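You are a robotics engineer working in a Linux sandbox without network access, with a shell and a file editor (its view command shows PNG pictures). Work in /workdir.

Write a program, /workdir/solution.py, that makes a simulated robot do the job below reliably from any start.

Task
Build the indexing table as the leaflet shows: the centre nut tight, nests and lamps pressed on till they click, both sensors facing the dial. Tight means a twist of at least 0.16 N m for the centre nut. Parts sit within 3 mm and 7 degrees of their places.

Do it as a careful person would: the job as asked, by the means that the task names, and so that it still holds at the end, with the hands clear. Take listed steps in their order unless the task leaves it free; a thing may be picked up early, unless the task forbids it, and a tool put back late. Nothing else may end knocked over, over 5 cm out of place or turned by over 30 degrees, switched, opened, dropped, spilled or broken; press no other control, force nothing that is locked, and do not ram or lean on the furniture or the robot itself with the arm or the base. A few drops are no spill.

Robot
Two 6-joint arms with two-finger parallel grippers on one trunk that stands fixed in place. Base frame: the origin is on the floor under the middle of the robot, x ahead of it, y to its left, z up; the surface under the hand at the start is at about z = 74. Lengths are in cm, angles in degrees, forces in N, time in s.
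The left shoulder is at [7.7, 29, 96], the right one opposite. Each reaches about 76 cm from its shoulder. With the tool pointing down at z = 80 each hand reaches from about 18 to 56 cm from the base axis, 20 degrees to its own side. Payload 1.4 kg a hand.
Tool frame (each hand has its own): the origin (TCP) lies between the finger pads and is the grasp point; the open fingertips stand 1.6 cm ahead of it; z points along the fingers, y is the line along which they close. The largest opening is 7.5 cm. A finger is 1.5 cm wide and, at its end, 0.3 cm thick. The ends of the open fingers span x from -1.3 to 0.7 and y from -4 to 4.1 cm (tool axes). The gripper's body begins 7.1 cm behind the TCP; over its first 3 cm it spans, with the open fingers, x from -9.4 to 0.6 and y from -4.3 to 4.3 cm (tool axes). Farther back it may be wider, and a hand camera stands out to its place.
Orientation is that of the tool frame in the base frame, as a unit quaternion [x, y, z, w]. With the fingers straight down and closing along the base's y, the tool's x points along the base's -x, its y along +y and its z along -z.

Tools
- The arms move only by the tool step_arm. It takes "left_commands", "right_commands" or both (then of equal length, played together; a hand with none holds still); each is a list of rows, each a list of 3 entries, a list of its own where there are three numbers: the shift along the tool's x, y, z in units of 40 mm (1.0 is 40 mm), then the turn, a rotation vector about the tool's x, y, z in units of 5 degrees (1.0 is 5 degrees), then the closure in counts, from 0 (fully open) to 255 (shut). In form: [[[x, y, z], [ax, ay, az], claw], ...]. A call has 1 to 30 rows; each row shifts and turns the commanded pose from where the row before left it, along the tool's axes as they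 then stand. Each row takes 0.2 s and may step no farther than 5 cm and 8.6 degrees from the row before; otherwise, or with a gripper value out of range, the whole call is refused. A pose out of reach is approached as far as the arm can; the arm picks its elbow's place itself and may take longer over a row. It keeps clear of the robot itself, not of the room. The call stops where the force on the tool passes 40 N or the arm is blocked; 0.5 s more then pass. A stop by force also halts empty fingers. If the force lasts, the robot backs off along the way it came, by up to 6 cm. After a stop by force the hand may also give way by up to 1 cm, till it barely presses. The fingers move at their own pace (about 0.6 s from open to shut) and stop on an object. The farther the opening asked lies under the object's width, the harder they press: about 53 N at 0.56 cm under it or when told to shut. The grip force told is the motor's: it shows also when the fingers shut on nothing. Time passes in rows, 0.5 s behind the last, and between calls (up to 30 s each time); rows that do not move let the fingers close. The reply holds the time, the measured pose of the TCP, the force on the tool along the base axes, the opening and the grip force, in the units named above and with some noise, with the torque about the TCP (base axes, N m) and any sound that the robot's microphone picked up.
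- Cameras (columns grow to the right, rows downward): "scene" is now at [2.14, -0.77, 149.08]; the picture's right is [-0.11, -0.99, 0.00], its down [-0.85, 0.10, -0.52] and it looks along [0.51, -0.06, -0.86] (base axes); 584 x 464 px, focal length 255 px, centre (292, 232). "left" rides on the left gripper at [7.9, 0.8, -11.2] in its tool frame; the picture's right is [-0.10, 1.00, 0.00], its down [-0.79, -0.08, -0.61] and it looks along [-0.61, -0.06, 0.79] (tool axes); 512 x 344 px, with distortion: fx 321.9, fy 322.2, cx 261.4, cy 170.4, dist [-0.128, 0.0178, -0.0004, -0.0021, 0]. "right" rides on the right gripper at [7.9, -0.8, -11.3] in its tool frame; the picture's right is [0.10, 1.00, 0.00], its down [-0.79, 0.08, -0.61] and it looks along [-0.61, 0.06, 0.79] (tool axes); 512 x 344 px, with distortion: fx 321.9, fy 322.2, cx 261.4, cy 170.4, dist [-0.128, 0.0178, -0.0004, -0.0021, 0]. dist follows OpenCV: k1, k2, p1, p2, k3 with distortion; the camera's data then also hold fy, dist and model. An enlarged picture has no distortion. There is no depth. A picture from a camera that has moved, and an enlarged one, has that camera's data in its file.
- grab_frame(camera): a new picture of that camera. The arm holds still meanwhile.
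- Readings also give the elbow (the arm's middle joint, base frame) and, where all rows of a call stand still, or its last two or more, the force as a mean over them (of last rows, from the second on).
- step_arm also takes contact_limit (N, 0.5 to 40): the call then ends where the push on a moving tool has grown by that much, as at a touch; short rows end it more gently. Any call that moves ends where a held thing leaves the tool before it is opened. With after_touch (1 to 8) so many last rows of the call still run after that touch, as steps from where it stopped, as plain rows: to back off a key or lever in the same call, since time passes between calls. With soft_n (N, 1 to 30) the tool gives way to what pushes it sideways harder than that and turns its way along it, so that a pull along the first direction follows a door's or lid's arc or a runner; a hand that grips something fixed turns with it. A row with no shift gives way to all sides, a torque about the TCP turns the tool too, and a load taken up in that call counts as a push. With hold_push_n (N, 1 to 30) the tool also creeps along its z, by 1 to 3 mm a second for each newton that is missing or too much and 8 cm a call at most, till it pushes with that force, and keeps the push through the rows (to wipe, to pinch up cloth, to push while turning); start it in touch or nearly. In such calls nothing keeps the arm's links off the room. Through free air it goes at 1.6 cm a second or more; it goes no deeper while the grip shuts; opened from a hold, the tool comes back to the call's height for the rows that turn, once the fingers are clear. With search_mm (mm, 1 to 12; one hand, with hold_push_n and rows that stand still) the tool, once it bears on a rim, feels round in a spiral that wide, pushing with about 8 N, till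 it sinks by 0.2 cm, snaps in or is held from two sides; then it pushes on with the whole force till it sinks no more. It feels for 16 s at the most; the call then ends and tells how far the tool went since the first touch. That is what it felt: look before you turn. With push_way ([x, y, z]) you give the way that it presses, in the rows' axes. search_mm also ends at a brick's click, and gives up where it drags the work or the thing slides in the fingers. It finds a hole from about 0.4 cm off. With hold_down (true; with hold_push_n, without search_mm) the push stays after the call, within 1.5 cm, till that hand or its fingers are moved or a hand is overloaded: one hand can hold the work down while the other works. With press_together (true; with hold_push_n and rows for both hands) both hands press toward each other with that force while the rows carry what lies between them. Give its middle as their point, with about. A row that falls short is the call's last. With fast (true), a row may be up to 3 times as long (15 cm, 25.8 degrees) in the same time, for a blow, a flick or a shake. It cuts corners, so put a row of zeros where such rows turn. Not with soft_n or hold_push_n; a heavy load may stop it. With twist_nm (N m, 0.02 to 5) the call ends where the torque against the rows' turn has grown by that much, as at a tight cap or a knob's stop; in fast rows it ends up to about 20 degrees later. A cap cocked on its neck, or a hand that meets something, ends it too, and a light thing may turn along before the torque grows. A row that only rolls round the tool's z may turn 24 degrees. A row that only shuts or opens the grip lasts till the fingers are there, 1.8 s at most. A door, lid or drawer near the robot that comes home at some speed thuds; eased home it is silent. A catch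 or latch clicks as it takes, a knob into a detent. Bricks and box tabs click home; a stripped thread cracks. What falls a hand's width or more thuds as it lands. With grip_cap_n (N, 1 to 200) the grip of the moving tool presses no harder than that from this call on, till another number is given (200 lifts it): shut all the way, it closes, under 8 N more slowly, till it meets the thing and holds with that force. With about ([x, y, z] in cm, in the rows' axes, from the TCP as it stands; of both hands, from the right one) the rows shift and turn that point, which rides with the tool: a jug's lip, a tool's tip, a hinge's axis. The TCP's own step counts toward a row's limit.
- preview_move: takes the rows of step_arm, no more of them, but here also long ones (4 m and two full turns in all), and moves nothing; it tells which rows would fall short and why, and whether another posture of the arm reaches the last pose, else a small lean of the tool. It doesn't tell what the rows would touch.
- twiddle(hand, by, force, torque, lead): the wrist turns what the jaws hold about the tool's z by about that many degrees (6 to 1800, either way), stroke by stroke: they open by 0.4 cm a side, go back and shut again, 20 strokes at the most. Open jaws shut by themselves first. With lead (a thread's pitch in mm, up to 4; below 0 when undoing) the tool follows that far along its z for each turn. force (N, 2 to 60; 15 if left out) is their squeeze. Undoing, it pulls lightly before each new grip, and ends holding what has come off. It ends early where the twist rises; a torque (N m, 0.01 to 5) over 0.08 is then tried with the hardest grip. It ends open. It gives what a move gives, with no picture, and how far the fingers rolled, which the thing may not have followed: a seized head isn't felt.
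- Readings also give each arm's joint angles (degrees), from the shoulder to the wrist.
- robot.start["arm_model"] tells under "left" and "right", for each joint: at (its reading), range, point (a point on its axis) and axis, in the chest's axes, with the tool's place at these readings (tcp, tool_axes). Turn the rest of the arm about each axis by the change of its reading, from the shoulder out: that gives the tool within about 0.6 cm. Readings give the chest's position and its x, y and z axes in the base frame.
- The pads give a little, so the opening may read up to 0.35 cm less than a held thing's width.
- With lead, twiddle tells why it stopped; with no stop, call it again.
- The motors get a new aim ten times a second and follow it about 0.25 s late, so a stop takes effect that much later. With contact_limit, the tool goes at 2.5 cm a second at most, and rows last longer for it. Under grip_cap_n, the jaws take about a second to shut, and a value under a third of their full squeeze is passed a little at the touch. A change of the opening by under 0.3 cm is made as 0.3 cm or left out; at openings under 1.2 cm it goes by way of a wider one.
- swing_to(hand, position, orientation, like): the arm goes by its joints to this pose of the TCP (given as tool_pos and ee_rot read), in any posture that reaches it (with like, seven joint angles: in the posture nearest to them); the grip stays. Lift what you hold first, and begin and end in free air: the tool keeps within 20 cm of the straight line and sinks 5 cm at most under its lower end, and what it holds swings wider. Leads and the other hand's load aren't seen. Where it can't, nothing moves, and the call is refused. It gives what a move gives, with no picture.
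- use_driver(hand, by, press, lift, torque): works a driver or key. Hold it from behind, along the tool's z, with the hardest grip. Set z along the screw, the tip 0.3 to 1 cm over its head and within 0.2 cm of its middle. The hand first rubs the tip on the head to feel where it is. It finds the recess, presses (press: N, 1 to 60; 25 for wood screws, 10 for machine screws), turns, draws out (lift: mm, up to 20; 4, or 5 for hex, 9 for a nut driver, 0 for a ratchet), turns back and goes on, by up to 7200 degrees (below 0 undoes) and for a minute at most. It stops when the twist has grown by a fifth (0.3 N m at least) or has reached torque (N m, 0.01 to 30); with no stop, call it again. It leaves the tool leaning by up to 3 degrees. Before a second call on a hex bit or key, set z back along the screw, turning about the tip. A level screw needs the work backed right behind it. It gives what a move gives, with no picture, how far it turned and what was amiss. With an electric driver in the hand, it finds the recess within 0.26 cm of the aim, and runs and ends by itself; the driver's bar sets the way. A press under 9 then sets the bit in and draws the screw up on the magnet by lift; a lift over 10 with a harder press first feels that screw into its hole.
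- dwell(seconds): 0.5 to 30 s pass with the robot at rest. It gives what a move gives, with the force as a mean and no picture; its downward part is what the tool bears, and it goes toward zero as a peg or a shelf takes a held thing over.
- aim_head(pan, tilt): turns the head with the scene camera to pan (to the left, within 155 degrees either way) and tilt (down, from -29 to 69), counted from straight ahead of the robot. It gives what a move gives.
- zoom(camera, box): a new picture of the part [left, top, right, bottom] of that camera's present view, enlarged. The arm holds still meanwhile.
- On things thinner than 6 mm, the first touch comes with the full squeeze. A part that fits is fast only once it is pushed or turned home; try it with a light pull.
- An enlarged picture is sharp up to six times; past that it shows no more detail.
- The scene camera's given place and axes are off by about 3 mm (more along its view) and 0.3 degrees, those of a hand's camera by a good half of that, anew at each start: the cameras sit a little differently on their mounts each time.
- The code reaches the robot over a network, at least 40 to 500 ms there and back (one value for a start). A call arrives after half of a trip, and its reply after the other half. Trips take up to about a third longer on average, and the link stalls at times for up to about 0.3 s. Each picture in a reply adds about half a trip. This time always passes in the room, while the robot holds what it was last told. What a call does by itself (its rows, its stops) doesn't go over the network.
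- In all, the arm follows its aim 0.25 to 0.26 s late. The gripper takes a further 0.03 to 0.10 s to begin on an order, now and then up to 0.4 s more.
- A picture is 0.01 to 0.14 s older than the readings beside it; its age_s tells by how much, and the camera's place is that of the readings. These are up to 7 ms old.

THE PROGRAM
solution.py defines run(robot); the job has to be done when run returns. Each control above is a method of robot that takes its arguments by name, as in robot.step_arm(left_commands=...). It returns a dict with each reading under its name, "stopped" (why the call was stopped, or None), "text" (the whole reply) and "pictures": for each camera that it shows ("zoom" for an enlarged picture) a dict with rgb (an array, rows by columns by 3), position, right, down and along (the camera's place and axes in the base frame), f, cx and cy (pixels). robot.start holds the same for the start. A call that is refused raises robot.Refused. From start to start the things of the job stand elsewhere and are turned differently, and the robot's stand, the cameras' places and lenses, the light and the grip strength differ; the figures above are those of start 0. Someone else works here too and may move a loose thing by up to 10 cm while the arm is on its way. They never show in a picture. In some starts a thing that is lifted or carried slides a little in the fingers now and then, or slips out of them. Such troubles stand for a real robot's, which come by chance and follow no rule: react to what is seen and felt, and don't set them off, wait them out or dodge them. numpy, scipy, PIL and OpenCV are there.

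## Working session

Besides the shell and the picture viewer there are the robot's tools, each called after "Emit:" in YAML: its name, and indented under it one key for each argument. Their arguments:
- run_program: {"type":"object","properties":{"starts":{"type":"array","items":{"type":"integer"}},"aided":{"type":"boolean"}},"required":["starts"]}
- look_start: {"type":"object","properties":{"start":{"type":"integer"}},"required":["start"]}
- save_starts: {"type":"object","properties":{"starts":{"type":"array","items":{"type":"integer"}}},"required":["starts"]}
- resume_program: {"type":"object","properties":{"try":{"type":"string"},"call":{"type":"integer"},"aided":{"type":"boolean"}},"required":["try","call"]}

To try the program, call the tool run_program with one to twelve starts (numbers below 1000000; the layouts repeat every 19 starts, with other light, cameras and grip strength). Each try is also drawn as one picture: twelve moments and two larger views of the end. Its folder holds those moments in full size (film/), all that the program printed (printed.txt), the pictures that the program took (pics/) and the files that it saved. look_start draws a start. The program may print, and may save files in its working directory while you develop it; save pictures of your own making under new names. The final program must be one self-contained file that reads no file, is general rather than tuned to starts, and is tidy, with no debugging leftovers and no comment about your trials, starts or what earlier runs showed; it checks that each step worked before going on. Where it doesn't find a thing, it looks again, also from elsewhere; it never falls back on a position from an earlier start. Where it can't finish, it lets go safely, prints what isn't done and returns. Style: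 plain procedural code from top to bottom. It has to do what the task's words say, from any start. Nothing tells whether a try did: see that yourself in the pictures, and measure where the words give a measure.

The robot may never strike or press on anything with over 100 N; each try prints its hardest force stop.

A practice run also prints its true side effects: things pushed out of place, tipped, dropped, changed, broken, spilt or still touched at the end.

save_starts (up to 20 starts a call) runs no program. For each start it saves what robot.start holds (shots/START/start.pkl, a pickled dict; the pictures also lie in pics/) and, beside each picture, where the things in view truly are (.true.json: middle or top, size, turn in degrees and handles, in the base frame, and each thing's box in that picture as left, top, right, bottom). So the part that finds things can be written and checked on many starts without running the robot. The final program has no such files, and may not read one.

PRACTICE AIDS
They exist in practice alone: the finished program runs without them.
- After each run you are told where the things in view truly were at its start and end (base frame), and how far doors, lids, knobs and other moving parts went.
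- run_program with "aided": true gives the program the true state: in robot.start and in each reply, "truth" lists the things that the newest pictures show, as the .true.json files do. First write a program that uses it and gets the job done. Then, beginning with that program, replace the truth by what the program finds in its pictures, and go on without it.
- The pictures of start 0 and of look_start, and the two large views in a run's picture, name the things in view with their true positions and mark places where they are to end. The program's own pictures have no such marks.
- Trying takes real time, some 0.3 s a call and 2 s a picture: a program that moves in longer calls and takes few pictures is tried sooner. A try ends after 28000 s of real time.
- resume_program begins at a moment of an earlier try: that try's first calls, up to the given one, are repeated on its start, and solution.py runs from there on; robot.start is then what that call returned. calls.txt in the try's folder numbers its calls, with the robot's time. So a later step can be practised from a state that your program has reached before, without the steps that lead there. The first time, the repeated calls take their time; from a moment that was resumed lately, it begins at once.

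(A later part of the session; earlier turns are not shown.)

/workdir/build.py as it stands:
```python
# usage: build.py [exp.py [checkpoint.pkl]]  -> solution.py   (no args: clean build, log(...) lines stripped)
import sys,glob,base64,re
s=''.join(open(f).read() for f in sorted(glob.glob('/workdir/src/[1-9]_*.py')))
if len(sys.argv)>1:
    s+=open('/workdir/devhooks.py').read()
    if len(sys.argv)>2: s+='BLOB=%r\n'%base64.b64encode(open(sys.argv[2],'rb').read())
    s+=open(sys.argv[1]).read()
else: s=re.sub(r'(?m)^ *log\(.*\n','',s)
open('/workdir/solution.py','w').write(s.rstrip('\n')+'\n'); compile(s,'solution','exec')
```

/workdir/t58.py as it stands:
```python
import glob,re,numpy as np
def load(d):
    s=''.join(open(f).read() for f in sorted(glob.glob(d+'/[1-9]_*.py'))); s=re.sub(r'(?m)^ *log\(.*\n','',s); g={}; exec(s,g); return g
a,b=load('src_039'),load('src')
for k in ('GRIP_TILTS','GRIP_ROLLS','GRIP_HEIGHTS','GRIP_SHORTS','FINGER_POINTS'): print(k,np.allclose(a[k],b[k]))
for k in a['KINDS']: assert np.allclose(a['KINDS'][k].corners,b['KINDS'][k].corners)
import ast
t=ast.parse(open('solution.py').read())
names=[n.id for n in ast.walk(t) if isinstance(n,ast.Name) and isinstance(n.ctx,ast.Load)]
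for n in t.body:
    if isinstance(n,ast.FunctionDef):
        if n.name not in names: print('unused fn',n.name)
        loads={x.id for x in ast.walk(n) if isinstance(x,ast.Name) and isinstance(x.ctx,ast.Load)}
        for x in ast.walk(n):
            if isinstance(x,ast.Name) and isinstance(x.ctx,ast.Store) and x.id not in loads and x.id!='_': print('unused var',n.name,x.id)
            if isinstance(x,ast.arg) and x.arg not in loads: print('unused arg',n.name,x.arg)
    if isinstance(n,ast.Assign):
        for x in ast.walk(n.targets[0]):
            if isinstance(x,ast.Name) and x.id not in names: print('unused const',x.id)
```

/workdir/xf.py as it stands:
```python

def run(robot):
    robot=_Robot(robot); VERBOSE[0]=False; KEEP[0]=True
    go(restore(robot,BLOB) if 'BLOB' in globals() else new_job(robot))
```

```bash
cd /workdir && python3 t49.py 041_start220:753:48,1.6,80 041_start220:781:48,1.6,80 041_start220:827:48,1.6,80 >/dev/null; python3 - <<'E'
import cv2
im=cv2.imread('v/a.png'); cv2.imwrite('v/a.png',cv2.resize(im,None,fx=.75,fy=.75,interpolation=cv2.INTER_AREA))
E
sed -n 60,220p src/4_survey.py
```

```text
    colours = [solid["colour"] for solid in KINDS[kind].model if solid["colour"] not in (None, "black")] + ["black"]
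    shades = np.array([COLOURS.index(shade) for shade in (("grey", "white") if colours[0] == "grey" else colours[:1])])
    known = silhouette(view, blockers, np.eye(4))
    known = np.isin(known, [*shades + 1, 255]) if astray else known > 0
    known = cv2.dilate(known.astype(np.uint8), np.ones((7, 7), np.uint8))
    free = (silhouette(view, BENCH, job.bench) > 0) & (known == 0)
    spots = colour_spots(view, free & np.isin(view["classes"], shades))
    if astray and colours[0] == "grey":
        grid = project(view, apply(job.base, [(x, y, 3) for x in range(-8, 13, 5) for y in range(-14, 13, 5)]))
        spots += list(grid[inside(view, grid)])
    return spots


def yaws_of(kind, step=10):
    return np.arange(0, KINDS[kind].turn or step, step)


def ways_to_lie(kind, step):
    """Orientations of a part on its side."""
    bearings = range(0, 360, step) if KINDS[kind].height > 0.8 * KINDS[kind].radius else ()
    return [rot("z", bearing) @ rot("y", 90) @ rot("z", yaw) for bearing in bearings for yaw in yaws_of(kind, 90)]


def ways_to_rest(kind, point):
    """Poses in which a part may rest round a point after a fall: standing, leaning, upside down or on its side."""
    leans = [(0, 0)] + [(bearing, lean) for lean in (15, 30, 45, 60) for bearing in range(0, 360, 45)]
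    leans += [(bearing, 180 - lean) for bearing, lean in leans if len(KINDS[kind].alike) == 1]
    ways = [rot("z", bearing) @ rot("y", lean) @ rot("z", yaw - bearing)
            for bearing, lean in leans for yaw in yaws_of(kind, 15)]
    return frame(point, np.array(ways + ways_to_lie(kind, 10))) @ frame(-extent(KINDS[kind].model)[0])


def middle_of(kind, pose):
    """Upright axes at the middle of a part."""
    return frame(apply(pose, extent(KINDS[kind].model)[0]))


def locate(view, kind, guesses, radius, blockers, astray=False):
    """Searches near the guesses for a part that rests there; gives the find, with its pose and a score."""
    model = KINDS[kind].model
    pose, _ = search(view, model, guesses, radius, blockers)
    if astray:
        found = fit_about(view, model, pose, middle_of(kind, pose), (0.5, 0.5, 0.2, 5, 5, 8), blockers, (8, 6, 4, 3, 2))
    else:
        found = fit(view, model, pose, (0.5, 0.5, 0.03, 0.1, 0.1, 8 if KINDS[kind].turn else 0.01), blockers)
    shown = found["count"] / len(model_edges(model, apply(inv(found["pose"]), view["pose"][:3, 3])))
    score = search(view, model, [found["pose"]], 0.15, blockers)[1] + found["share"] - 1 - max(0, 0.6 - shown)
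    return SimpleNamespace(kind=kind, pose=found["pose"], astray=astray, score=score)


def locate_standing(view, kind, spot, blockers):
    """The find of a part that shows at a pixel and stands on the bench."""
    middle, size = extent(KINDS[kind].model)
    x, y, _ = on_plane(view, spot, BENCH_Z + (5.5 if kind == "post" else middle[2]))
    return locate(view, kind, [flat(x, y, BENCH_Z, yaw) for yaw in yaws_of(kind)], 0.5 * size + 0.5, blockers)


def locate_astray(view, kind, spot, blockers, ground):
    """Finds of a part that shows at a pixel and has come to rest anyhow on the ground."""
    model, finds = KINDS[kind].model, []
    middle, size = extent(model)
    points = np.vstack([KINDS[kind].corners * [share, share, 1] for share in (1, 0.65, 0.35, 0.1)])
    guesses = ways_to_rest(kind, on_plane(view, spot, PLATE_Z + 1))
    for pose, _ in ranked(view, model, guesses, 0.5 * size + 0.7, pixels_per_cm=5)[:8]:
        ray = apply(pose, middle) - view["pose"][:3, 3]
        poses = frame(np.arange(-14, 6, 0.1)[:, None] * ray / -ray[2]) @ pose
        clear = headroom(ground, poses, points) > 0
        finds += [locate(view, kind, [rest], 0.5, blockers, True) for rest in poses[:-1][clear[:-1] & ~clear[1:]]]
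    return finds


def locate_at(view, kind, pose, blockers, astray):
    """The find of a part near a pose, however it is turned there."""
    return locate(view, kind, [pose @ flat(yaw=yaw) for yaw in yaws_of(kind)], 0.6, blockers, astray)


def missing_parts(job, kind=None):
    return [part for part in job.parts if part.pose is None and kind in (None, part.kind)]


def fixed_solids(job, *without):
    return scenery(job, *without) + placed(LEAFLET, job.leaflet)


def finds_in(job, view, kind, blockers, astray):
    """Where a view may show a part of some kind: standing on the bench or, if astray, also anywhere else."""
    finds = [locate_standing(view, kind, spot, blockers) for spot in places_to_try(job, view, kind, blockers, False)]
    step, ground = next_step(job), cv2.erode(height_map(scenery(job)), np.ones((5, 5)))
    for spot in places_to_try(job, view, kind, blockers, True) if astray else ():
        finds += locate_astray(view, kind, spot, blockers, ground)
    if astray and step and step.kind == kind:
        finds.append(locate_at(view, kind, raised(seat_of(job, step), step.rest / 2), blockers, True))
        finds[-1].score += 0.15
    return [find for find in finds if from_the_edge(job, middle_of(kind, find.pose)[:3, 3]) > 0.3]


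def count_near(kind, pose, others, distance):
    """How many of some parts or finds are of a kind and lie within a distance of a pose."""
    return sum(norm((middle_of(kind, other.pose) - middle_of(kind, pose))[:3, 3]) < distance
               for other in others if other.kind == kind and other.pose is not None)


def accept(job, finds, least):
    """Takes the best finds for missing parts. One counts for less each time that it has been taken before."""
    def trust(find):
        return find.score - 0.15 * count_near(find.kind, find.pose, job.accepted, 1.5)

    for find in sorted(finds, key=lambda find: 0.1 * find.astray - trust(find)):
        for part in missing_parts(job, find.kind)[:1]:
            if trust(find) > least and not count_near(find.kind, find.pose, job.parts, 2.5):
                part.pose, part.astray = find.pose, find.astray
                job.accepted.append(find)


def find_parts(job, view, in_front=()):
    """Looks for the missing parts in a view and gives all finds. A part that hasn't been lifted probably stands."""
    finds = []
    for astray in (False, True):
        for kind in KINDS:
            if any(astray or not part.astray for part in missing_parts(job, kind)):
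                finds += finds_in(job, view, kind, fixed_solids(job) + list(in_front), astray)
                log('  find', kind, astray, [(round(float(f.score), 2), f.pose[:3, 3].round(1).tolist(), round(lean_of(f.pose))) for f in sorted(finds, key=lambda f: -f.score) if f.kind == kind][:3]) if astray else None
                accept(job, finds, 0.5)
    return finds


def in_sight(job, view, part):
    """Whether a view shows most of the place where a part is thought to be."""
    shown, bare = (len(visible_edges(view, KINDS[part.kind].model, raised(part.pose, 0.1), solids)[0])
                   for solids in (fixed_solids(job, part), ()))
    return shown > 0.5 * bare


def park(job, arm):
    """Takes a hand out of the head camera's way."""
    side = SIDES[arm.hand]
    pose = frame((14, 58 * side, 101), tool_turn(60 * side, 0))
    if norm(tool_pose(arm)[:3, 3] - pose[:3, 3]) < 3:
        return
    if job.base is None:
        follow(job, arm, forward(arm.hand, np.linspace(arm.motors, inverse(arm.hand, pose)[0], 20)))
    else:
        travel(job, arm, pose)


def bench_pictures(job):
    """The head camera's whole view, and its view of the bench enlarged four times."""
    for arm in job.arms.values():
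        park(job, arm)
    picture = job.robot.grab_frame(camera="scene")["pictures"]["scene"]
    gain = bench_gain(as_view(picture))
    wide = as_view(picture, gain)
    size = np.array(wide["rgb"].shape[1::-1])
    piece = size // 4
    corners = project(wide, [(x, y, z) for x in (20, 86) for y in (-74, 74) for z in (BENCH_Z, BENCH_Z + 7)])
    low, high = np.clip(corners.min(0), 0, size), np.clip(corners.max(0), 0, size)
    starts = [np.linspace(a, b - n, int(np.ceil((b - a) / (n - 2)))).astype(int) for a, b, n in zip(low, high, piece)]
    boxes = [np.r_[left, top, (left, top) + piece].tolist() for left in starts[0] for top in starts[1]]
    close = stitched([as_view(job.robot.zoom(camera="scene", box=box)["pictures"]["zoom"], gain) for box in boxes])
    return wide, close
```

View /workdir/v/a.png

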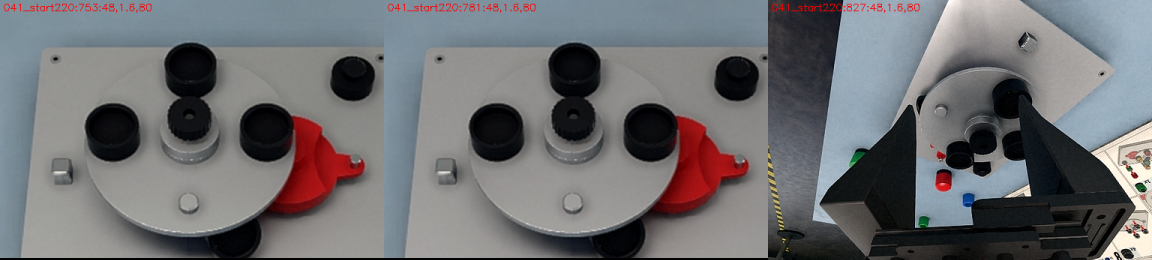

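```bash
cd /workdir && grep -h "dial turned" runs/041_start*/log.txt | awk '{printf "%s %s; ",$1,$NF}'; echo; python3 t58.py; python3 build.py; awk 'length>120' solution.py; python3 build.py xf.py; cat rep.sh
```

```text
[814 -0.026; [1559 -1.819; [1562 -0.991; [1565 -0.627; [955 0.867; [958 0.314; [805 -0.667; [761 -1.866; [764 -1.651; [767 -1.764; [817 -1.351; [820 -1.595; [823 -0.704; [844 -1.777; [847 -0.958; [850 -0.505; [980 -2.068; [983 -0.625; [1103 -2.267; [1106 -1.825; [1109 -1.472; [768 -2.262; [771 -1.453; [774 -1.435; 
GRIP_TILTS True
GRIP_ROLLS True
GRIP_HEIGHTS True
GRIP_SHORTS True
FINGER_POINTS True
unused fn run
#!/bin/bash
# rep.sh <run> : short report
for d in $(ls -d runs/$1_start* | sort -t t -k3 -n); do echo "== $(basename $d) $(grep -h END $d/log.txt | cut -c1-40)"; grep -hE "DROP|REPLAN|TROUBLE|FAILED|CRASH|SLID|SURVEY \[\(|lean [1-9]|, 90\)|short 0.[1-9]|short 1" $d/log.txt | sed 's/array//g; s/  */ /g' | cut -c1-${2:-150} | head -${3:-14}; done
```

Emit:
run_program:
  starts: [240,241,242,243,244,245,246,247,248,249,250,251]

```text
start 240: the program ran to its end; ended at 1916 s after 1037 calls; force stops 0; side effects: none; picture: runs/044_start240/film.png
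truly, at the start (base frame, cm): short bush middle [52.4, -29.2, 74.6], turned -20.0 degrees; tall bush middle [48.5, 40.7, 74.9], turned 51.0 degrees; drive crank middle [51.5, -48.7, 75.4], turned 150.0 degrees; star wheel middle [69.4, 44.6, 75.8], turned -176.0 degrees; dial plate middle [54.0, 23.5, 75.1], turned -158.0 degrees; red workpiece middle [30.6, -26.8, 75.2], turned 171.0 degrees; yellow workpiece middle [31.0, -13.9, 75.2], turned -132.0 degrees; green workpiece middle [69.9, -25.3, 75.2], turned -64.0 degrees; blue workpiece middle [67.7, -37.0, 75.2], turned 21.0 degrees; sensor post middle [37.7, 24.8, 77.6], turned -41.0 degrees; light sensor middle [70.6, 30.4, 75.4], turned 138.0 degrees; sensor post middle [42.7, 38.9, 77.6], turned 84.0 degrees; light sensor middle [47.8, 48.8, 75.4], turned -20.0 degrees; centre nut middle [33.2, 12.5, 74.8], turned 32.0 degrees; dial nest middle [44.7, -23.8, 74.9], turned 64.0 degrees; dial nest middle [33.2, -45.6, 74.9], turned 116.0 degrees
truly, at the end (base frame, cm): tall bush middle [46.0, 2.0, 77.5], turned 51.0 degrees; drive crank middle [46.0, -6.0, 79.2], turned -90.0 degrees; star wheel middle [46.0, 2.0, 80.2], turned 179.0 degrees; dial plate middle [46.0, 2.0, 82.1], turned 178.0 degrees; red workpiece middle [40.7, 2.1, 83.9], turned 64.0 degrees; yellow workpiece middle [45.8, -3.4, 83.9], turned 152.0 degrees; green workpiece middle [51.4, 1.8, 83.9], turned -66.0 degrees; blue workpiece middle [46.2, 7.4, 83.9], turned 110.0 degrees; sensor post middle [46.0, 11.6, 80.2], turned 90.0 degrees; light sensor middle [46.0, 11.2, 84.2], turned 0.0 degrees; sensor post middle [55.6, 2.0, 80.2], turned -2.0 degrees; light sensor middle [55.1, 2.0, 84.2], turned -93.0 degrees; centre nut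 middle [46.0, 2.0, 84.1], turned 42.0 degrees; dial nest middle [46.2, 7.4, 82.6], turned 48.0 degrees; dial nest middle [45.8, -3.4, 82.6], turned 79.0 degrees; dial nest middle [40.6, 2.2, 82.6], turned -28.0 degrees

start 241: the program ran to its end; ended at 2086 s after 1200 calls; force stops 0; side effects: none; picture: runs/044_start241/film.png
truly, at the start (base frame, cm): short bush middle [59.7, -23.4, 74.6], turned 17.0 degrees; tall bush middle [39.3, 49.5, 74.9], turned -65.0 degrees; drive crank middle [73.4, -18.3, 75.4], turned -36.0 degrees; star wheel middle [40.6, 57.9, 75.8], turned 165.0 degrees; dial plate middle [55.9, 37.3, 75.1], turned 139.0 degrees; red workpiece middle [40.4, -8.6, 75.2], turned -50.0 degrees; yellow workpiece middle [70.6, -35.7, 75.2], turned 157.0 degrees; green workpiece middle [64.3, 13.8, 75.2], turned -130.0 degrees; blue workpiece middle [32.7, -19.9, 75.2], turned 144.0 degrees; sensor post middle [57.1, 58.7, 77.6], turned -92.0 degrees; light sensor middle [51.1, 53.8, 75.4], turned -16.0 degrees; sensor post middle [34.3, 32.6, 77.6], turned -158.0 degrees; light sensor middle [34.7, 40.4, 75.4], turned 109.0 degrees; centre nut middle [33.4, 10.3, 74.8], turned 126.0 degrees; dial nest middle [47.7, -16.4, 74.9], turned -160.0 degrees; dial nest middle [45.6, -31.1, 74.9], turned -63.0 degrees
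truly, at the end (base frame, cm): short bush middle [46.0, 5.0, 77.2], turned 101.0 degrees; tall bush middle [46.0, 12.0, 77.5], turned 65.0 degrees; drive crank middle [46.0, 4.0, 79.2], turned -90.0 degrees; star wheel middle [46.0, 12.0, 80.2], turned -180.0 degrees; dial plate middle [46.0, 12.0, 82.1], turned -90.0 degrees; red workpiece middle [40.6, 12.0, 83.9], turned 126.0 degrees; yellow workpiece middle [46.1, 6.6, 83.9], turned 153.0 degrees; green workpiece middle [51.4, 12.0, 83.9], turned -131.0 degrees; blue workpiece middle [46.0, 17.5, 83.9], turned -127.0 degrees; sensor post middle [46.0, 21.6, 80.2], turned -180.0 degrees; light sensor middle [55.2, 12.0, 84.2], turned -90.0 degrees; sensor post middle [55.6, 12.0, 80.2], turned -90.0 degrees; light sensor middle [46.0, 21.2, 84.2], turned 0.0 degrees; centre nut middle [46.0, 12.0, 84.1], turned 0.0 degrees; dial nest middle [46.0, 6.6, 82.6], turned 175.0 degrees; dial nest middle [51.4, 12.0, 82.6], turned -146.0 degrees
crank: it doesn't go on
nest for blue: it isn't where it was

start 242: the program ran to its end; ended at 2090 s after 1192 calls; force stops 0; side effects: none; picture: runs/044_start242/film.png
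truly, at the start (base frame, cm): short bush middle [58.5, -23.3, 74.6], turned -75.0 degrees; tall bush middle [30.3, -2.2, 74.9], turned -41.0 degrees; drive crank middle [47.3, -25.4, 75.4], turned -6.0 degrees; star wheel middle [36.0, 36.0, 75.8], turned -74.0 degrees; dial plate middle [51.4, 34.5, 75.1], turned 0.0 degrees; red workpiece middle [70.8, -17.1, 75.2], turned -170.0 degrees; yellow workpiece middle [46.9, -12.8, 75.2], turned 138.0 degrees; green workpiece middle [65.6, 3.1, 75.2], turned -15.0 degrees; blue workpiece middle [51.4, -38.7, 75.2], turned -6.0 degrees; sensor post middle [41.6, 55.0, 77.6], turned 84.0 degrees; light sensor middle [36.0, 55.8, 75.4], turned -52.0 degrees; sensor post middle [31.0, 48.0, 77.6], turned 19.0 degrees; light sensor middle [66.3, 53.5, 75.4], turned 82.0 degrees; centre nut middle [62.1, 27.7, 74.8], turned -96.0 degrees; dial nest middle [58.6, -16.6, 74.9], turned 161.0 degrees; dial nest middle [62.3, 12.0, 74.9], turned 175.0 degrees
truly, at the end (base frame, cm): short bush middle [46.0, 5.0, 77.2], turned 60.0 degrees; tall bush middle [46.0, 12.0, 77.5], turned -42.0 degrees; drive crank middle [46.0, 4.0, 79.2], turned -90.0 degrees; star wheel middle [46.0, 12.0, 80.2], turned -1.0 degrees; dial plate middle [46.0, 12.0, 82.1], turned 178.0 degrees; red workpiece middle [40.6, 12.1, 83.9], turned -147.0 degrees; yellow workpiece middle [45.9, 6.6, 83.9], turned 57.0 degrees; green workpiece middle [51.4, 11.8, 83.9], turned -17.0 degrees; blue workpiece middle [46.2, 17.3, 83.9], turned 81.0 degrees; sensor post middle [46.0, 21.6, 80.2], turned -180.0 degrees; light sensor middle [55.2, 12.0, 84.2], turned -90.0 degrees; sensor post middle [55.6, 12.0, 80.2], turned -90.0 degrees; light sensor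 middle [46.0, 21.1, 84.2], turned 1.0 degrees; centre nut middle [46.0, 12.0, 84.1], turned -96.0 degrees; dial nest middle [45.8, 6.6, 82.6], turned -146.0 degrees; dial nest middle [40.6, 12.1, 82.6], turned 178.0 degrees
tall bush: it isn't where it was
left sensor: it doesn't go on

start 243: the program ran to its end; ended at 1883 s after 1141 calls; force stops 0; side effects: none; picture: runs/044_start243/film.png
truly, at the start (base frame, cm): short bush middle [33.1, -18.6, 74.6], turned -138.0 degrees; tall bush middle [41.2, 43.3, 74.9], turned -98.0 degrees; drive crank middle [35.9, -28.4, 75.4], turned 28.0 degrees; star wheel middle [33.9, 27.1, 75.8], turned -155.0 degrees; dial plate middle [56.6, 25.1, 75.1], turned 175.0 degrees; red workpiece middle [55.2, -26.3, 75.2], turned 167.0 degrees; yellow workpiece middle [54.5, -34.8, 75.2], turned -81.0 degrees; green workpiece middle [48.9, -28.7, 75.2], turned 92.0 degrees; blue workpiece middle [38.1, -41.7, 75.2], turned 173.0 degrees; sensor post middle [35.1, 17.5, 77.6], turned 136.0 degrees; light sensor middle [44.8, 21.2, 75.4], turned 47.0 degrees; sensor post middle [43.3, 32.9, 77.6], turned -38.0 degrees; centre nut middle [33.0, 9.9, 74.8], turned -164.0 degrees; dial nest middle [61.9, -12.4, 74.9], turned -168.0 degrees; dial nest middle [32.8, -1.2, 74.9], turned -147.0 degrees; dial nest middle [52.8, -44.3, 74.9], turned 101.0 degrees
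truly, at the end (base frame, cm): short bush middle [46.0, -5.0, 77.2], turned 172.0 degrees; drive crank middle [46.0, -6.0, 79.2], turned -90.0 degrees; star wheel middle [46.0, 2.0, 80.2], turned -179.0 degrees; dial plate middle [46.0, 2.0, 82.1], turned -179.0 degrees; red workpiece middle [40.6, 1.9, 83.9], turned -59.0 degrees; yellow workpiece middle [46.0, -3.4, 83.9], turned -170.0 degrees; green workpiece middle [51.4, 2.0, 83.9], turned 28.0 degrees; blue workpiece middle [46.0, 7.3, 83.9], turned 131.0 degrees; sensor post middle [55.6, 2.0, 80.2], turned 91.0 degrees; light sensor middle [46.0, 11.1, 84.2], turned 0.0 degrees; sensor post middle [46.0, 11.6, 80.2], turned -90.0 degrees; light sensor middle [55.1, 2.0, 84.2], turned -89.0 degrees; centre nut middle [46.0, 2.0, 84.1], turned -174.0 degrees; dial nest middle [40.6, 1.9, 82.6], turned 146.0 degrees; dial nest middle [46.0, 7.4, 82.6], turned 79.0 degrees; dial nest middle [51.4, 2.0, 82.6], turned 180.0 degrees

start 244: the program ran to its end; ended at 1537 s after 1098 calls; force stops 0; side effects: none; picture: runs/044_start244/film.png
truly, at the start (base frame, cm): short bush middle [39.2, -14.2, 74.6], turned 106.0 degrees; tall bush middle [37.7, 12.8, 74.9], turned 161.0 degrees; drive crank middle [59.5, -34.2, 75.4], turned -101.0 degrees; star wheel middle [38.3, 32.3, 75.8], turned 39.0 degrees; dial plate middle [55.3, 36.1, 75.1], turned -94.0 degrees; red workpiece middle [46.3, -21.6, 75.2], turned 128.0 degrees; yellow workpiece middle [40.8, -26.2, 75.2], turned -174.0 degrees; green workpiece middle [50.1, -14.3, 75.2], turned -56.0 degrees; blue workpiece middle [42.5, -48.6, 75.2], turned -170.0 degrees; sensor post middle [40.2, 21.5, 77.6], turned -69.0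 degrees; light sensor middle [68.9, 38.5, 75.4], turned 98.0 degrees; sensor post middle [70.5, 51.4, 77.6], turned -29.0 degrees; light sensor middle [41.9, 43.2, 75.4], turned -10.0 degrees; centre nut middle [55.2, 55.4, 74.8], turned -15.0 degrees; dial nest middle [36.6, -0.8, 74.9], turned -103.0 degrees; dial nest middle [67.8, -17.5, 74.9], turned 52.0 degrees
truly, at the end (base frame, cm): short bush middle [51.0, -0.1, 77.2], turned 40.0 degrees; tall bush middle [51.0, 7.0, 77.5], turned 61.0 degrees; drive crank middle [51.0, -1.0, 79.2], turned -90.0 degrees; star wheel middle [51.0, 7.0, 80.2], turned 0.0 degrees; dial plate middle [51.0, 7.0, 82.1], turned -90.0 degrees; red workpiece middle [45.5, 7.0, 83.9], turned 68.0 degrees; yellow workpiece middle [51.0, 1.6, 83.9], turned 123.0 degrees; green workpiece middle [56.4, 7.0, 83.9], turned -58.0 degrees; blue workpiece middle [51.0, 12.4, 83.9], turned 169.0 degrees; sensor post middle [60.6, 7.0, 80.2], turned 0.0 degrees; light sensor middle [51.0, 16.1, 84.2], turned 0.0 degrees; sensor post middle [51.0, 16.6, 80.2], turned 90.0 degrees; light sensor middle [60.2, 6.9, 84.2], turned -90.0 degrees; centre nut middle [51.0, 7.0, 84.1], turned -35.0 degrees; dial nest middle [51.0, 12.4, 82.6], turned 62.0 degrees; dial nest middle [51.0, 1.6, 82.6], turned 90.0 degrees
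left post: it isn't where it was

start 245: the program ran to its end; ended at 1496 s after 1060 calls; force stops 0; side effects: none; picture: runs/044_start245/film.png
truly, at the start (base frame, cm): short bush middle [30.2, 11.0, 74.6], turned -20.0 degrees; tall bush middle [30.3, 20.2, 74.9], turned 8.0 degrees; drive crank middle [34.0, -22.7, 75.4], turned -8.0 degrees; star wheel middle [35.9, 30.8, 75.8], turned -85.0 degrees; dial plate middle [53.5, 26.0, 75.1], turned 36.0 degrees; red workpiece middle [61.5, -24.4, 75.2], turned -108.0 degrees; yellow workpiece middle [35.0, -33.6, 75.2], turned -73.0 degrees; green workpiece middle [34.4, -45.4, 75.2], turned -179.0 degrees; blue workpiece middle [44.5, -43.7, 75.2], turned -17.0 degrees; sensor post middle [41.9, 51.2, 77.6], turned 57.0 degrees; light sensor middle [64.1, 43.4, 75.4], turned -12.0 degrees; sensor post middle [37.8, 19.5, 77.6], turned -70.0 degrees; light sensor middle [58.0, 42.3, 75.4], turned 125.0 degrees; centre nut middle [61.9, -2.3, 74.8], turned 68.0 degrees; dial nest middle [66.2, -13.8, 74.9], turned -165.0 degrees; dial nest middle [31.5, 3.6, 74.9], turned 116.0 degrees
truly, at the end (base frame, cm): short bush middle [46.0, -5.0, 77.2], turned -81.0 degrees; tall bush middle [46.0, 2.0, 77.5], turned -62.0 degrees; drive crank middle [46.0, -6.0, 79.2], turned -90.0 degrees; star wheel middle [46.0, 2.0, 80.2], turned -90.0 degrees; dial plate middle [46.0, 2.0, 82.1], turned 90.0 degrees; red workpiece middle [40.6, 2.0, 83.9], turned -165.0 degrees; yellow workpiece middle [46.0, -3.4, 83.9], turned -123.0 degrees; green workpiece middle [51.4, 1.9, 83.9], turned -178.0 degrees; blue workpiece middle [46.1, 7.3, 83.9], turned -45.0 degrees; sensor post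 middle [46.0, 11.6, 80.2], turned -180.0 degrees; light sensor middle [46.0, 11.2, 84.2], turned 0.0 degrees; sensor post middle [55.6, 2.0, 80.2], turned 0.0 degrees; light sensor middle [55.1, 2.0, 84.2], turned -91.0 degrees; centre nut middle [46.0, 2.0, 84.1], turned 138.0 degrees; dial nest middle [40.6, 2.0, 82.6], turned 144.0 degrees; dial nest middle [46.0, 7.4, 82.6], turned -39.0 degrees
nest for yellow: it isn't where it was

start 246: the program ran to its end; ended at 1494 s after 1041 calls; force stops 0; side effects: none; picture: runs/044_start246/film.png
truly, at the start (base frame, cm): short bush middle [60.1, -16.7, 74.6], turned 50.0 degrees; tall bush middle [48.9, 59.0, 74.9], turned 37.0 degrees; drive crank middle [35.4, -3.8, 75.4], turned -149.0 degrees; star wheel middle [29.9, 38.7, 75.8], turned 122.0 degrees; dial plate middle [48.0, 41.6, 75.1], turned -81.0 degrees; red workpiece middle [38.5, -22.3, 75.2], turned 1.0 degrees; yellow workpiece middle [29.6, -32.7, 75.2], turned -166.0 degrees; green workpiece middle [25.6, -13.0, 75.2], turned 22.0 degrees; blue workpiece middle [46.1, -5.2, 75.2], turned 147.0 degrees; sensor post middle [37.6, 54.5, 77.6], turned 172.0 degrees; light sensor middle [54.6, 56.3, 75.4], turned 71.0 degrees; sensor post middle [62.6, 62.7, 77.6], turned 153.0 degrees; light sensor middle [62.5, 39.8, 75.4], turned 157.0 degrees; centre nut middle [30.3, 57.2, 74.8], turned 43.0 degrees; dial nest middle [62.2, 1.4, 74.9], turned 173.0 degrees; dial nest middle [60.3, 12.2, 74.9], turned -47.0 degrees
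truly, at the end (base frame, cm): short bush middle [41.0, 10.0, 77.2], turned 73.0 degrees; drive crank middle [41.0, 9.0, 79.2], turned -90.0 degrees; star wheel middle [41.0, 17.0, 80.2], turned 91.0 degrees; dial plate middle [41.0, 17.0, 82.1], turned -89.0 degrees; red workpiece middle [35.6, 17.0, 83.9], turned -46.0 degrees; yellow workpiece middle [41.1, 11.6, 83.9], turned 170.0 degrees; green workpiece middle [46.3, 17.1, 83.9], turned 78.0 degrees; blue workpiece middle [40.9, 22.4, 83.9], turned 42.0 degrees; sensor post middle [50.6, 17.0, 80.2], turned 90.0 degrees; light sensor middle [50.1, 17.0, 84.2], turned -90.0 degrees; sensor post middle [41.0, 26.6, 80.2], turned 90.0 degrees; light sensor middle [41.0, 26.1, 84.2], turned 0.0 degrees; centre nut middle [41.0, 17.0, 84.1], turned -47.0 degrees; dial nest middle [35.6, 16.9, 82.6], turned 163.0 degrees; dial nest middle [46.4, 17.1, 82.6], turned -32.0 degrees; dial nest middle [41.1, 11.6, 82.6], turned -162.0 degrees
crank: it isn't where it was
star wheel: it slipped out of the fingers

start 247: the program ran to its end; ended at 1738 s after 991 calls; force stops 0; side effects: none; picture: runs/044_start247/film.png
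truly, at the start (base frame, cm): short bush middle [31.6, -18.4, 74.6], turned 41.0 degrees; tall bush middle [51.5, 18.7, 74.9], turned -76.0 degrees; drive crank middle [32.2, -30.2, 75.4], turned 146.0 degrees; star wheel middle [39.4, 37.1, 75.8], turned 179.0 degrees; dial plate middle [69.6, 38.9, 75.1], turned -157.0 degrees; red workpiece middle [48.1, -42.7, 75.2], turned -153.0 degrees; yellow workpiece middle [30.9, -9.7, 75.2], turned 45.0 degrees; green workpiece middle [34.9, -50.9, 75.2], turned 61.0 degrees; blue workpiece middle [67.4, -32.7, 75.2], turned -131.0 degrees; sensor post middle [37.6, 27.2, 77.6], turned 137.0 degrees; light sensor middle [48.7, 39.6, 75.4], turned -104.0 degrees; sensor post middle [61.8, 13.7, 77.6], turned -41.0 degrees; light sensor middle [31.7, 38.9, 75.4], turned 109.0 degrees; centre nut middle [31.3, 3.8, 74.8], turned 169.0 degrees; dial nest middle [45.3, -32.2, 74.9], turned 119.0 degrees; dial nest middle [45.7, -21.7, 74.9], turned 49.0 degrees
truly, at the end (base frame, cm): short bush middle [46.0, -5.0, 77.2], turned -84.0 degrees; tall bush middle [46.0, 2.0, 77.5], turned 168.0 degrees; drive crank middle [46.0, -6.0, 79.2], turned -90.0 degrees; star wheel middle [46.0, 2.0, 80.2], turned 89.0 degrees; dial plate middle [46.0, 2.0, 82.1], turned 179.0 degrees; red workpiece middle [40.6, 2.0, 83.9], turned 167.0 degrees; yellow workpiece middle [45.9, -3.5, 83.9], turned -46.0 degrees; green workpiece middle [51.3, 1.8, 83.9], turned 62.0 degrees; blue workpiece middle [46.0, 7.3, 83.9], turned -43.0 degrees; sensor post middle [55.6, 2.0, 80.2], turned 90.0 degrees; light sensor middle [55.2, 2.0, 84.2], turned -90.0 degrees; sensor post middle [46.0, 11.6, 80.2], turned -90.0 degrees; light sensor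 middle [46.0, 11.1, 84.2], turned 1.0 degrees; centre nut middle [46.0, 2.0, 84.1], turned -101.0 degrees; dial nest middle [51.4, 1.9, 82.6], turned -141.0 degrees; dial nest middle [45.9, -3.4, 82.6], turned -52.0 degrees
crank: it isn't where it was

start 248: the program ran to its end; ended at 1649 s after 1153 calls; force stops 0; side effects: none; picture: runs/044_start248/film.png
truly, at the start (base frame, cm): short bush middle [33.7, 19.0, 74.6], turned 65.0 degrees; tall bush middle [31.0, 32.5, 74.9], turned -80.0 degrees; drive crank middle [58.7, -40.2, 75.4], turned 168.0 degrees; star wheel middle [42.2, 55.7, 75.8], turned -168.0 degrees; dial plate middle [46.7, 37.1, 75.1], turned 6.0 degrees; red workpiece middle [59.9, -8.3, 75.2], turned -43.0 degrees; yellow workpiece middle [44.8, -42.5, 75.2], turned -165.0 degrees; green workpiece middle [54.6, -29.3, 75.2], turned -19.0 degrees; blue workpiece middle [49.0, -28.8, 75.2], turned 141.0 degrees; light sensor middle [54.9, 55.9, 75.4], turned -158.0 degrees; sensor post middle [33.0, 38.6, 77.6], turned 26.0 degrees; light sensor middle [59.1, 30.2, 75.4], turned 45.0 degrees; centre nut middle [62.0, 23.3, 74.8], turned -141.0 degrees; dial nest middle [34.1, -7.8, 74.9], turned 73.0 degrees; dial nest middle [32.6, 3.4, 74.9], turned -5.0 degrees; dial nest middle [61.3, 2.5, 74.9], turned 113.0 degrees
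truly, at the end (base frame, cm): short bush middle [46.0, 5.0, 77.2], turned -65.0 degrees; tall bush middle [46.0, 12.0, 77.5], turned -80.0 degrees; drive crank middle [46.0, 4.0, 79.2], turned -90.0 degrees; star wheel middle [46.0, 12.0, 80.2], turned -90.0 degrees; dial plate middle [46.0, 12.0, 82.1], turned 0.0 degrees; red workpiece middle [40.7, 12.0, 83.9], turned -14.0 degrees; yellow workpiece middle [46.1, 6.6, 83.9], turned 151.0 degrees; green workpiece middle [51.4, 12.0, 83.9], turned -57.0 degrees; blue workpiece middle [46.1, 17.4, 83.9], turned 98.0 degrees; sensor post middle [46.0, 21.6, 80.2], turned 90.0 degrees; light sensor middle [46.0, 21.1, 84.2], turned 0.0 degrees; sensor post middle [55.6, 12.0, 80.2], turned 90.0 degrees; light sensor middle [55.1, 12.0, 84.2], turned -90.0 degrees; centre nut middle [46.0, 12.0, 84.1], turned -71.0 degrees; dial nest middle [46.0, 17.4, 82.6], turned -121.0 degrees; dial nest middle [51.4, 12.0, 82.6], turned -175.0 degrees

start 249: the program ran to its end; ended at 1850 s after 1228 calls; force stops 0; side effects: none; picture: runs/044_start249/film.png
truly, at the start (base frame, cm): short bush middle [58.8, -23.5, 74.6], turned 43.0 degrees; tall bush middle [34.7, 33.5, 74.9], turned -81.0 degrees; drive crank middle [39.8, -44.1, 75.4], turned -162.0 degrees; star wheel middle [55.5, 44.9, 75.8], turned -150.0 degrees; dial plate middle [59.5, 25.9, 75.1], turned -82.0 degrees; red workpiece middle [52.6, -55.6, 75.2], turned -58.0 degrees; yellow workpiece middle [76.4, -35.2, 75.2], turned 49.0 degrees; green workpiece middle [44.6, -33.4, 75.2], turned -155.0 degrees; blue workpiece middle [34.5, -26.8, 75.2], turned 30.0 degrees; sensor post middle [55.1, 13.2, 77.6], turned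 96.0 degrees; light sensor middle [68.4, 3.6, 75.4], turned -105.0 degrees; sensor post middle [39.9, 29.8, 77.6], turned -121.0 degrees; light sensor middle [36.6, 39.3, 75.4], turned 19.0 degrees; centre nut middle [36.9, 2.1, 74.8], turned 114.0 degrees; dial nest middle [69.7, -6.0, 74.9], turned 67.0 degrees; dial nest middle [64.7, -33.1, 74.9], turned -115.0 degrees
truly, at the end (base frame, cm): short bush middle [51.0, -10.0, 77.2], turned 119.0 degrees; tall bush middle [51.0, -3.0, 77.5], turned -46.0 degrees; drive crank middle [51.0, -11.0, 79.2], turned -90.0 degrees; star wheel middle [51.0, -3.0, 80.2], turned 179.0 degrees; dial plate middle [51.0, -3.0, 82.1], turned -91.0 degrees; red workpiece middle [45.6, -2.9, 83.9], turned -69.0 degrees; yellow workpiece middle [50.9, -8.5, 83.9], turned 53.0 degrees; green workpiece middle [56.4, -3.1, 83.9], turned 179.0 degrees; blue workpiece middle [51.1, 2.4, 83.9], turned -25.0 degrees; sensor post middle [51.0, 6.6, 80.2], turned 3.0 degrees; light sensor middle [51.0, 6.2, 84.2], turned 3.0 degrees; sensor post middle [60.6, -3.0, 80.2], turned 1.0 degrees; light sensor middle [60.1, -3.0, 84.2], turned -89.0 degrees; centre nut middle [51.0, -3.0, 84.1], turned 164.0 degrees; dial nest middle [51.1, 2.4, 82.6], turned -67.0 degrees; dial nest middle [50.9, -8.4, 82.6], turned -61.0 degrees
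crank: it isn't where it was

start 250: the program ran to its end; ended at 1501 s after 974 calls; force stops 0; side effects: none; picture: runs/044_start250/film.png
truly, at the start (base frame, cm): short bush middle [40.9, -32.7, 74.6], turned 149.0 degrees; tall bush middle [29.1, 49.5, 74.9], turned -147.0 degrees; drive crank middle [33.4, -23.6, 75.4], turned -161.0 degrees; star wheel middle [37.0, 26.3, 75.8], turned 45.0 degrees; dial plate middle [53.5, 30.6, 75.1], turned 173.0 degrees; red workpiece middle [31.1, -4.3, 75.2], turned 71.0 degrees; yellow workpiece middle [63.1, -32.6, 75.2], turned 161.0 degrees; green workpiece middle [66.9, -10.0, 75.2], turned -65.0 degrees; blue workpiece middle [50.0, -38.6, 75.2], turned -145.0 degrees; sensor post middle [48.8, 48.0, 77.6], turned 178.0 degrees; light sensor middle [71.1, 42.8, 75.4], turned -65.0 degrees; sensor post middle [64.9, 30.4, 77.6], turned -82.0 degrees; light sensor middle [35.4, 54.9, 75.4], turned -16.0 degrees; centre nut middle [32.6, 42.6, 74.8], turned -18.0 degrees; dial nest middle [44.1, -22.7, 74.9], turned -54.0 degrees; dial nest middle [73.9, -16.6, 74.9], turned 180.0 degrees
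truly, at the end (base frame, cm): tall bush middle [46.0, 7.0, 77.5], turned 8.0 degrees; drive crank middle [46.0, -1.0, 79.2], turned -90.0 degrees; star wheel middle [46.0, 7.0, 80.2], turned -1.0 degrees; dial plate middle [46.0, 7.0, 82.1], turned 179.0 degrees; red workpiece middle [40.6, 7.0, 83.9], turned -39.0 degrees; yellow workpiece middle [46.0, 1.6, 83.9], turned 136.0 degrees; green workpiece middle [51.4, 6.8, 83.9], turned -66.0 degrees; blue workpiece middle [46.1, 12.3, 83.9], turned -176.0 degrees; sensor post middle [55.6, 7.0, 80.2], turned 91.0 degrees; light sensor middle [46.0, 16.1, 84.2], turned 0.0 degrees; sensor post middle [46.0, 16.6, 80.2], turned -180.0 degrees; light sensor middle [55.2, 7.0, 84.2], turned -89.0 degrees; centre nut middle [46.0, 7.0, 84.1], turned -48.0 degrees; dial nest middle [45.9, 1.6, 82.6], turned 5.0 degrees; dial nest middle [40.6, 7.1, 82.6], turned -171.0 degrees; dial nest middle [46.1, 12.4, 82.6], turned -155.0 degrees

start 251: the program ran to its end; ended at 1915 s after 1099 calls; force stops 0; side effects: none; picture: runs/044_start251/film.png
truly, at the start (base frame, cm): short bush middle [34.0, 9.3, 74.6], turned 178.0 degrees; tall bush middle [32.3, -3.1, 74.9], turned 53.0 degrees; drive crank middle [56.5, -50.6, 75.4], turned -19.0 degrees; star wheel middle [62.5, 39.8, 75.8], turned 61.0 degrees; dial plate middle [47.5, 17.6, 75.1], turned 178.0 degrees; red workpiece middle [60.1, -26.3, 75.2], turned 1.0 degrees; yellow workpiece middle [54.6, -31.1, 75.2], turned -68.0 degrees; green workpiece middle [50.9, -41.0, 75.2], turned -4.0 degrees; blue workpiece middle [36.8, -44.6, 75.2], turned -94.0 degrees; sensor post middle [40.2, 33.0, 77.6], turned -54.0 degrees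; light sensor middle [34.7, 18.0, 75.4], turned 59.0 degrees; sensor post middle [35.0, 40.2, 77.6], turned 111.0 degrees; light sensor middle [41.0, 44.9, 75.4], turned 65.0 degrees; centre nut middle [63.5, -6.3, 74.8], turned -130.0 degrees; dial nest middle [65.1, 2.2, 74.9], turned 96.0 degrees; dial nest middle [43.3, -48.0, 74.9], turned -142.0 degrees
truly, at the end (base frame, cm): short bush middle [46.0, -10.0, 77.2], turned -52.0 degrees; tall bush middle [46.0, -3.0, 77.5], turned 6.0 degrees; drive crank middle [46.0, -11.0, 79.2], turned -89.0 degrees; star wheel middle [46.0, -3.0, 80.2], turned -1.0 degrees; dial plate middle [46.0, -3.0, 82.1], turned 178.0 degrees; red workpiece middle [40.6, -2.9, 83.9], turned -45.0 degrees; yellow workpiece middle [45.8, -8.4, 83.9], turned -56.0 degrees; green workpiece middle [51.4, -3.2, 83.9], turned -72.0 degrees; blue workpiece middle [46.2, 2.3, 83.9], turned -123.0 degrees; sensor post middle [46.0, 6.6, 80.2], turned -179.0 degrees; light sensor middle [55.1, -3.0, 84.2], turned -90.0 degrees; sensor post middle [55.6, -3.0, 80.2], turned 180.0 degrees; light sensor middle [46.0, 6.2, 84.2], turned 1.0 degrees; centre nut middle [46.0, -3.0, 84.1], turned -61.0 degrees; dial nest middle [40.6, -2.8, 82.6], turned -47.0 degrees; dial nest middle [46.2, 2.4, 82.6], turned -34.0 degrees
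tall bush: it isn't where it was
far post: it slipped out of the fingers
```

```bash
cd /workdir && python3 build.py; ./rep.sh 044 | cut -c1-200
```

```text
== 044_start240 [1037 1914] END 20 real 1768.766
[773 1445] hold 0.494 85 [ 0.02 -0.07 -0.27 0.03 -0.5 0. ] 0.939 SLID
[806 1502] hold 0.584 149 [ 0.07 -0.06 -0.3 -0.13 -1.71 0.01] 0.851 SLID
[1007 1874] hold 0.6 70 [ 0.07 0.05 -0.19 0. -4.01 -0. ] 0.933 SLID
== 044_start241 [1200 2085] END 20 real 1944.801
[129 217] REPLAN [ 0.07 -0.61 0. -0.01 -0. 43.27]
[238 430] TROUBLE crank it doesn't go on 
[617 1105] TROUBLE nest for blue it isn't where it was 
[631 1115] SURVEY [('nest', ([33.59, 11.78, 74. ]), False)]
[798 1409] hold 0.296 54 [ 0.06 -0.02 0.24 -0.01 -0.08 -0. ] 0.943 SLID
[1019 1782] hold 0.524 143 [ 0.03 -0.05 -0.31 -0.02 -0.77 0. ] 0.775 SLID
[1096 1920] hold 0.355 121 [ 0.29 -0.04 0.13 0.03 -0.27 -0. ] 0.832 SLID
[1172 2050] hold 0.7 70 [ 0.02 0.03 0.04 0.01 -3.3 -0. ] 0.915 SLID
== 044_start242 [1192 2089] END 20 real 1946.84
[54 94] TROUBLE tall bush it isn't where it was 
[69 107] SURVEY [('tall bush', ([31.54, -7.2 , 74. ]), False)]
[979 1704] hold 0.633 90 [-0.43 -0. 0.27 -0.01 1.39 0. ] 0.803 SLID
[1038 1837] TROUBLE left sensor it doesn't go on 
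[1161 2044] hold 0.574 68 [-0. 0.08 0.02 0.01 -4.61 -0. ] 0.921 SLID
== 044_start243 [1141 1882] END 20 real 1766.136
[1086 1808] hold 0.667 75 [ 0.36 -0.04 0.03 -0.04 -3.9 0. ] 0.787 SLID
[1113 1849] hold 0.794 68 [ 0.03 -0. 0.04 -0.02 -3.06 -0. ] 0.938 SLID
== 044_start244 [1098 1536] END 20 real 1617.849
[54 59] CARRY red lamp -> (([ 45., -39.]), 0) right tilt 61.5 short 0.9 cost 33.454 from [ 79.08 -26.35 74. ] lean 0
[581 841] hold 0.875 48 [-0.13 -0.08 -0.01 -0.02 0.4 0. ] 0.998 SLID
[632 917] CARRY nest -> (([ 39., -16.]), 0) right tilt 55.5 short 0.9 cost 18.46 from [69.97 -0.3 74. ] lean 0
[854 1236] TROUBLE left post it isn't where it was 
[870 1243] SURVEY [('post', ([70.18, 51.65, 74. ]), False)]
== 044_start245 [1060 1496] END 20 real 1534.856
[556 818] TROUBLE nest for yellow it isn't where it was 
[570 826] SURVEY [('nest', ([ 35.54, -24.89, 74. ]), False)]
[1032 1469] hold 0.739 69 [-0.1 0.03 0.06 0.02 -3.31 -0. ] 0.885 SLID
== 044_start246 [1041 1494] END 20 real 1575.017
[136 193] TROUBLE crank it isn't where it was 
[150 201] SURVEY [('crank', ([ 36.45, -10.05, 74. ]), False)]
[201 272] TROUBLE star wheel it slipped out of the fingers 
[215 279] SURVEY [('star wheel', ([29.93, 38.46, 74. ]), False)]
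[674 983] hold 0.211 90 [ 0.15 -0.05 0.18 -0.04 0.75 -0. ] 0.962 SLID
[774 1126] hold 0.712 104 [-0.01 -0.04 0.1 0.05 -1.25 -0.01] 0.859 SLID
[817 1179] hold 0.61 136 [-0.09 -0.01 -0.12 0.05 -1.36 -0. ] 0.869 SLID
[1013 1466] hold 0.721 68 [-0.09 -0.06 0.01 -0.02 -3.75 -0. ] 0.866 SLID
== 044_start247 [991 1736] END 20 real 1700.232
[120 214] TROUBLE crank it isn't where it was 
[134 223] SURVEY [('crank', ([ 35.19, -39.38, 74. ]), False)]
[546 984] hold 0.558 52 [ 0.06 0.02 0.12 -0. -4.01 0. ] 0.976 SLID
[582 1049] hold 0.4 55 [ 0.02 -0.06 0.26 0.02 1.09 -0. ] 0.92 SLID
== 044_start248 [1153 1649] END 20 real 1666.552
[215 298] hold 0.392 316 [ 0.25 -0.02 0.02 -0. 0.14 -0.14] 0.852 SLID
[252 350] hold 0.416 298 [ 0. -0.02 -0.39 -0.01 -0.17 -4.06] 0.863 SLID
[665 974] hold 0.544 57 [ 0.18 -0.02 0.02 0.03 -0.36 -0. ] 0.935 SLID
[821 1180] hold 0.237 93 [-0.06 0.08 0.2 0.01 1. 0. ] 0.972 SLID
[1024 1472] hold 0.497 143 [-0.14 -0.02 -0.06 0.02 -0.91 -0.01] 0.905 SLID
[1123 1621] hold 0.743 70 [-0.1 0.06 0.01 0.02 -3.5 0. ] 0.879 SLID
== 044_start249 [1228 1849] END 20 real 1805.358
[71 99] hold 0.302 53 [ 0.18 -0.06 0.21 -0.06 1.1 -0. ] 0.673 SLID
[152 240] TROUBLE crank it isn't where it was 
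[166 247] SURVEY [('crank', ([ 41.3 , -49.27, 74. ]), False)]
[860 1275] hold 0.337 92 [ 0.07 -0.01 0.3 -0.05 1.14 -0. ] 0.977 SLID
[1078 1627] hold 0.571 147 [ 0.65 0.09 0.04 0.01 0.09 -0. ] 0.74 SLID
[1106 1670] hold 0.648 105 [-0.3 0.04 0.22 -0.01 3.16 0.07] 0.766 SLID
[1200 1821] hold 0.714 70 [-0.13 0.01 0. 0.01 -2.89 -0. ] 0.817 SLID
== 044_start250 [974 1500] END 20 real 1512.646
[946 1471] hold 0.71 69 [-0.12 0.05 0.01 0.02 -3.43 -0. ] 0.877 SLID
== 044_start251 [1099 1914] END 20 real 1884.17
[53 92] TROUBLE tall bush it isn't where it was 
[67 104] SURVEY [('tall bush', ([ 34.33, -10.23, 74. ]), False)]
[242 412] hold 0.318 346 [-0.04 0.04 -0.85 -0.03 -0.1 5.21] 0.826 SLID
[285 486] hold 0.526 78 [ 0.26 0.04 0.09 -0.01 0.43 -0. ] 0.946 SLID
[590 1037] hold 0.796 49 [ 0.01 0.03 -0.02 0.07 0.98 -0. ] 0.953 SLID
[810 1404] TROUBLE far post it slipped out of the fingers 
[824 1412] SURVEY [('post', ([47.84, 27.38, 74. ]), False)]
[905 1581] hold 0.487 119 [ 0. 0.02 -0.38 -0.03 -1.06 0.01] 0.868 SLID
[933 1632] hold 0.52 127 [-0. 0.02 -0.22 -0.02 -1.18 -0. ] 0.828 SLID
[973 1705] hold 0.539 115 [-0.1 0.04 -0.07 0.02 0.66 0. ] 0.796 SLID
[1071 1880] hold 0.627 67 [ 0.02 0.01 -0.17 0.01 -4.34 -0. ] 0.929 SLID
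```

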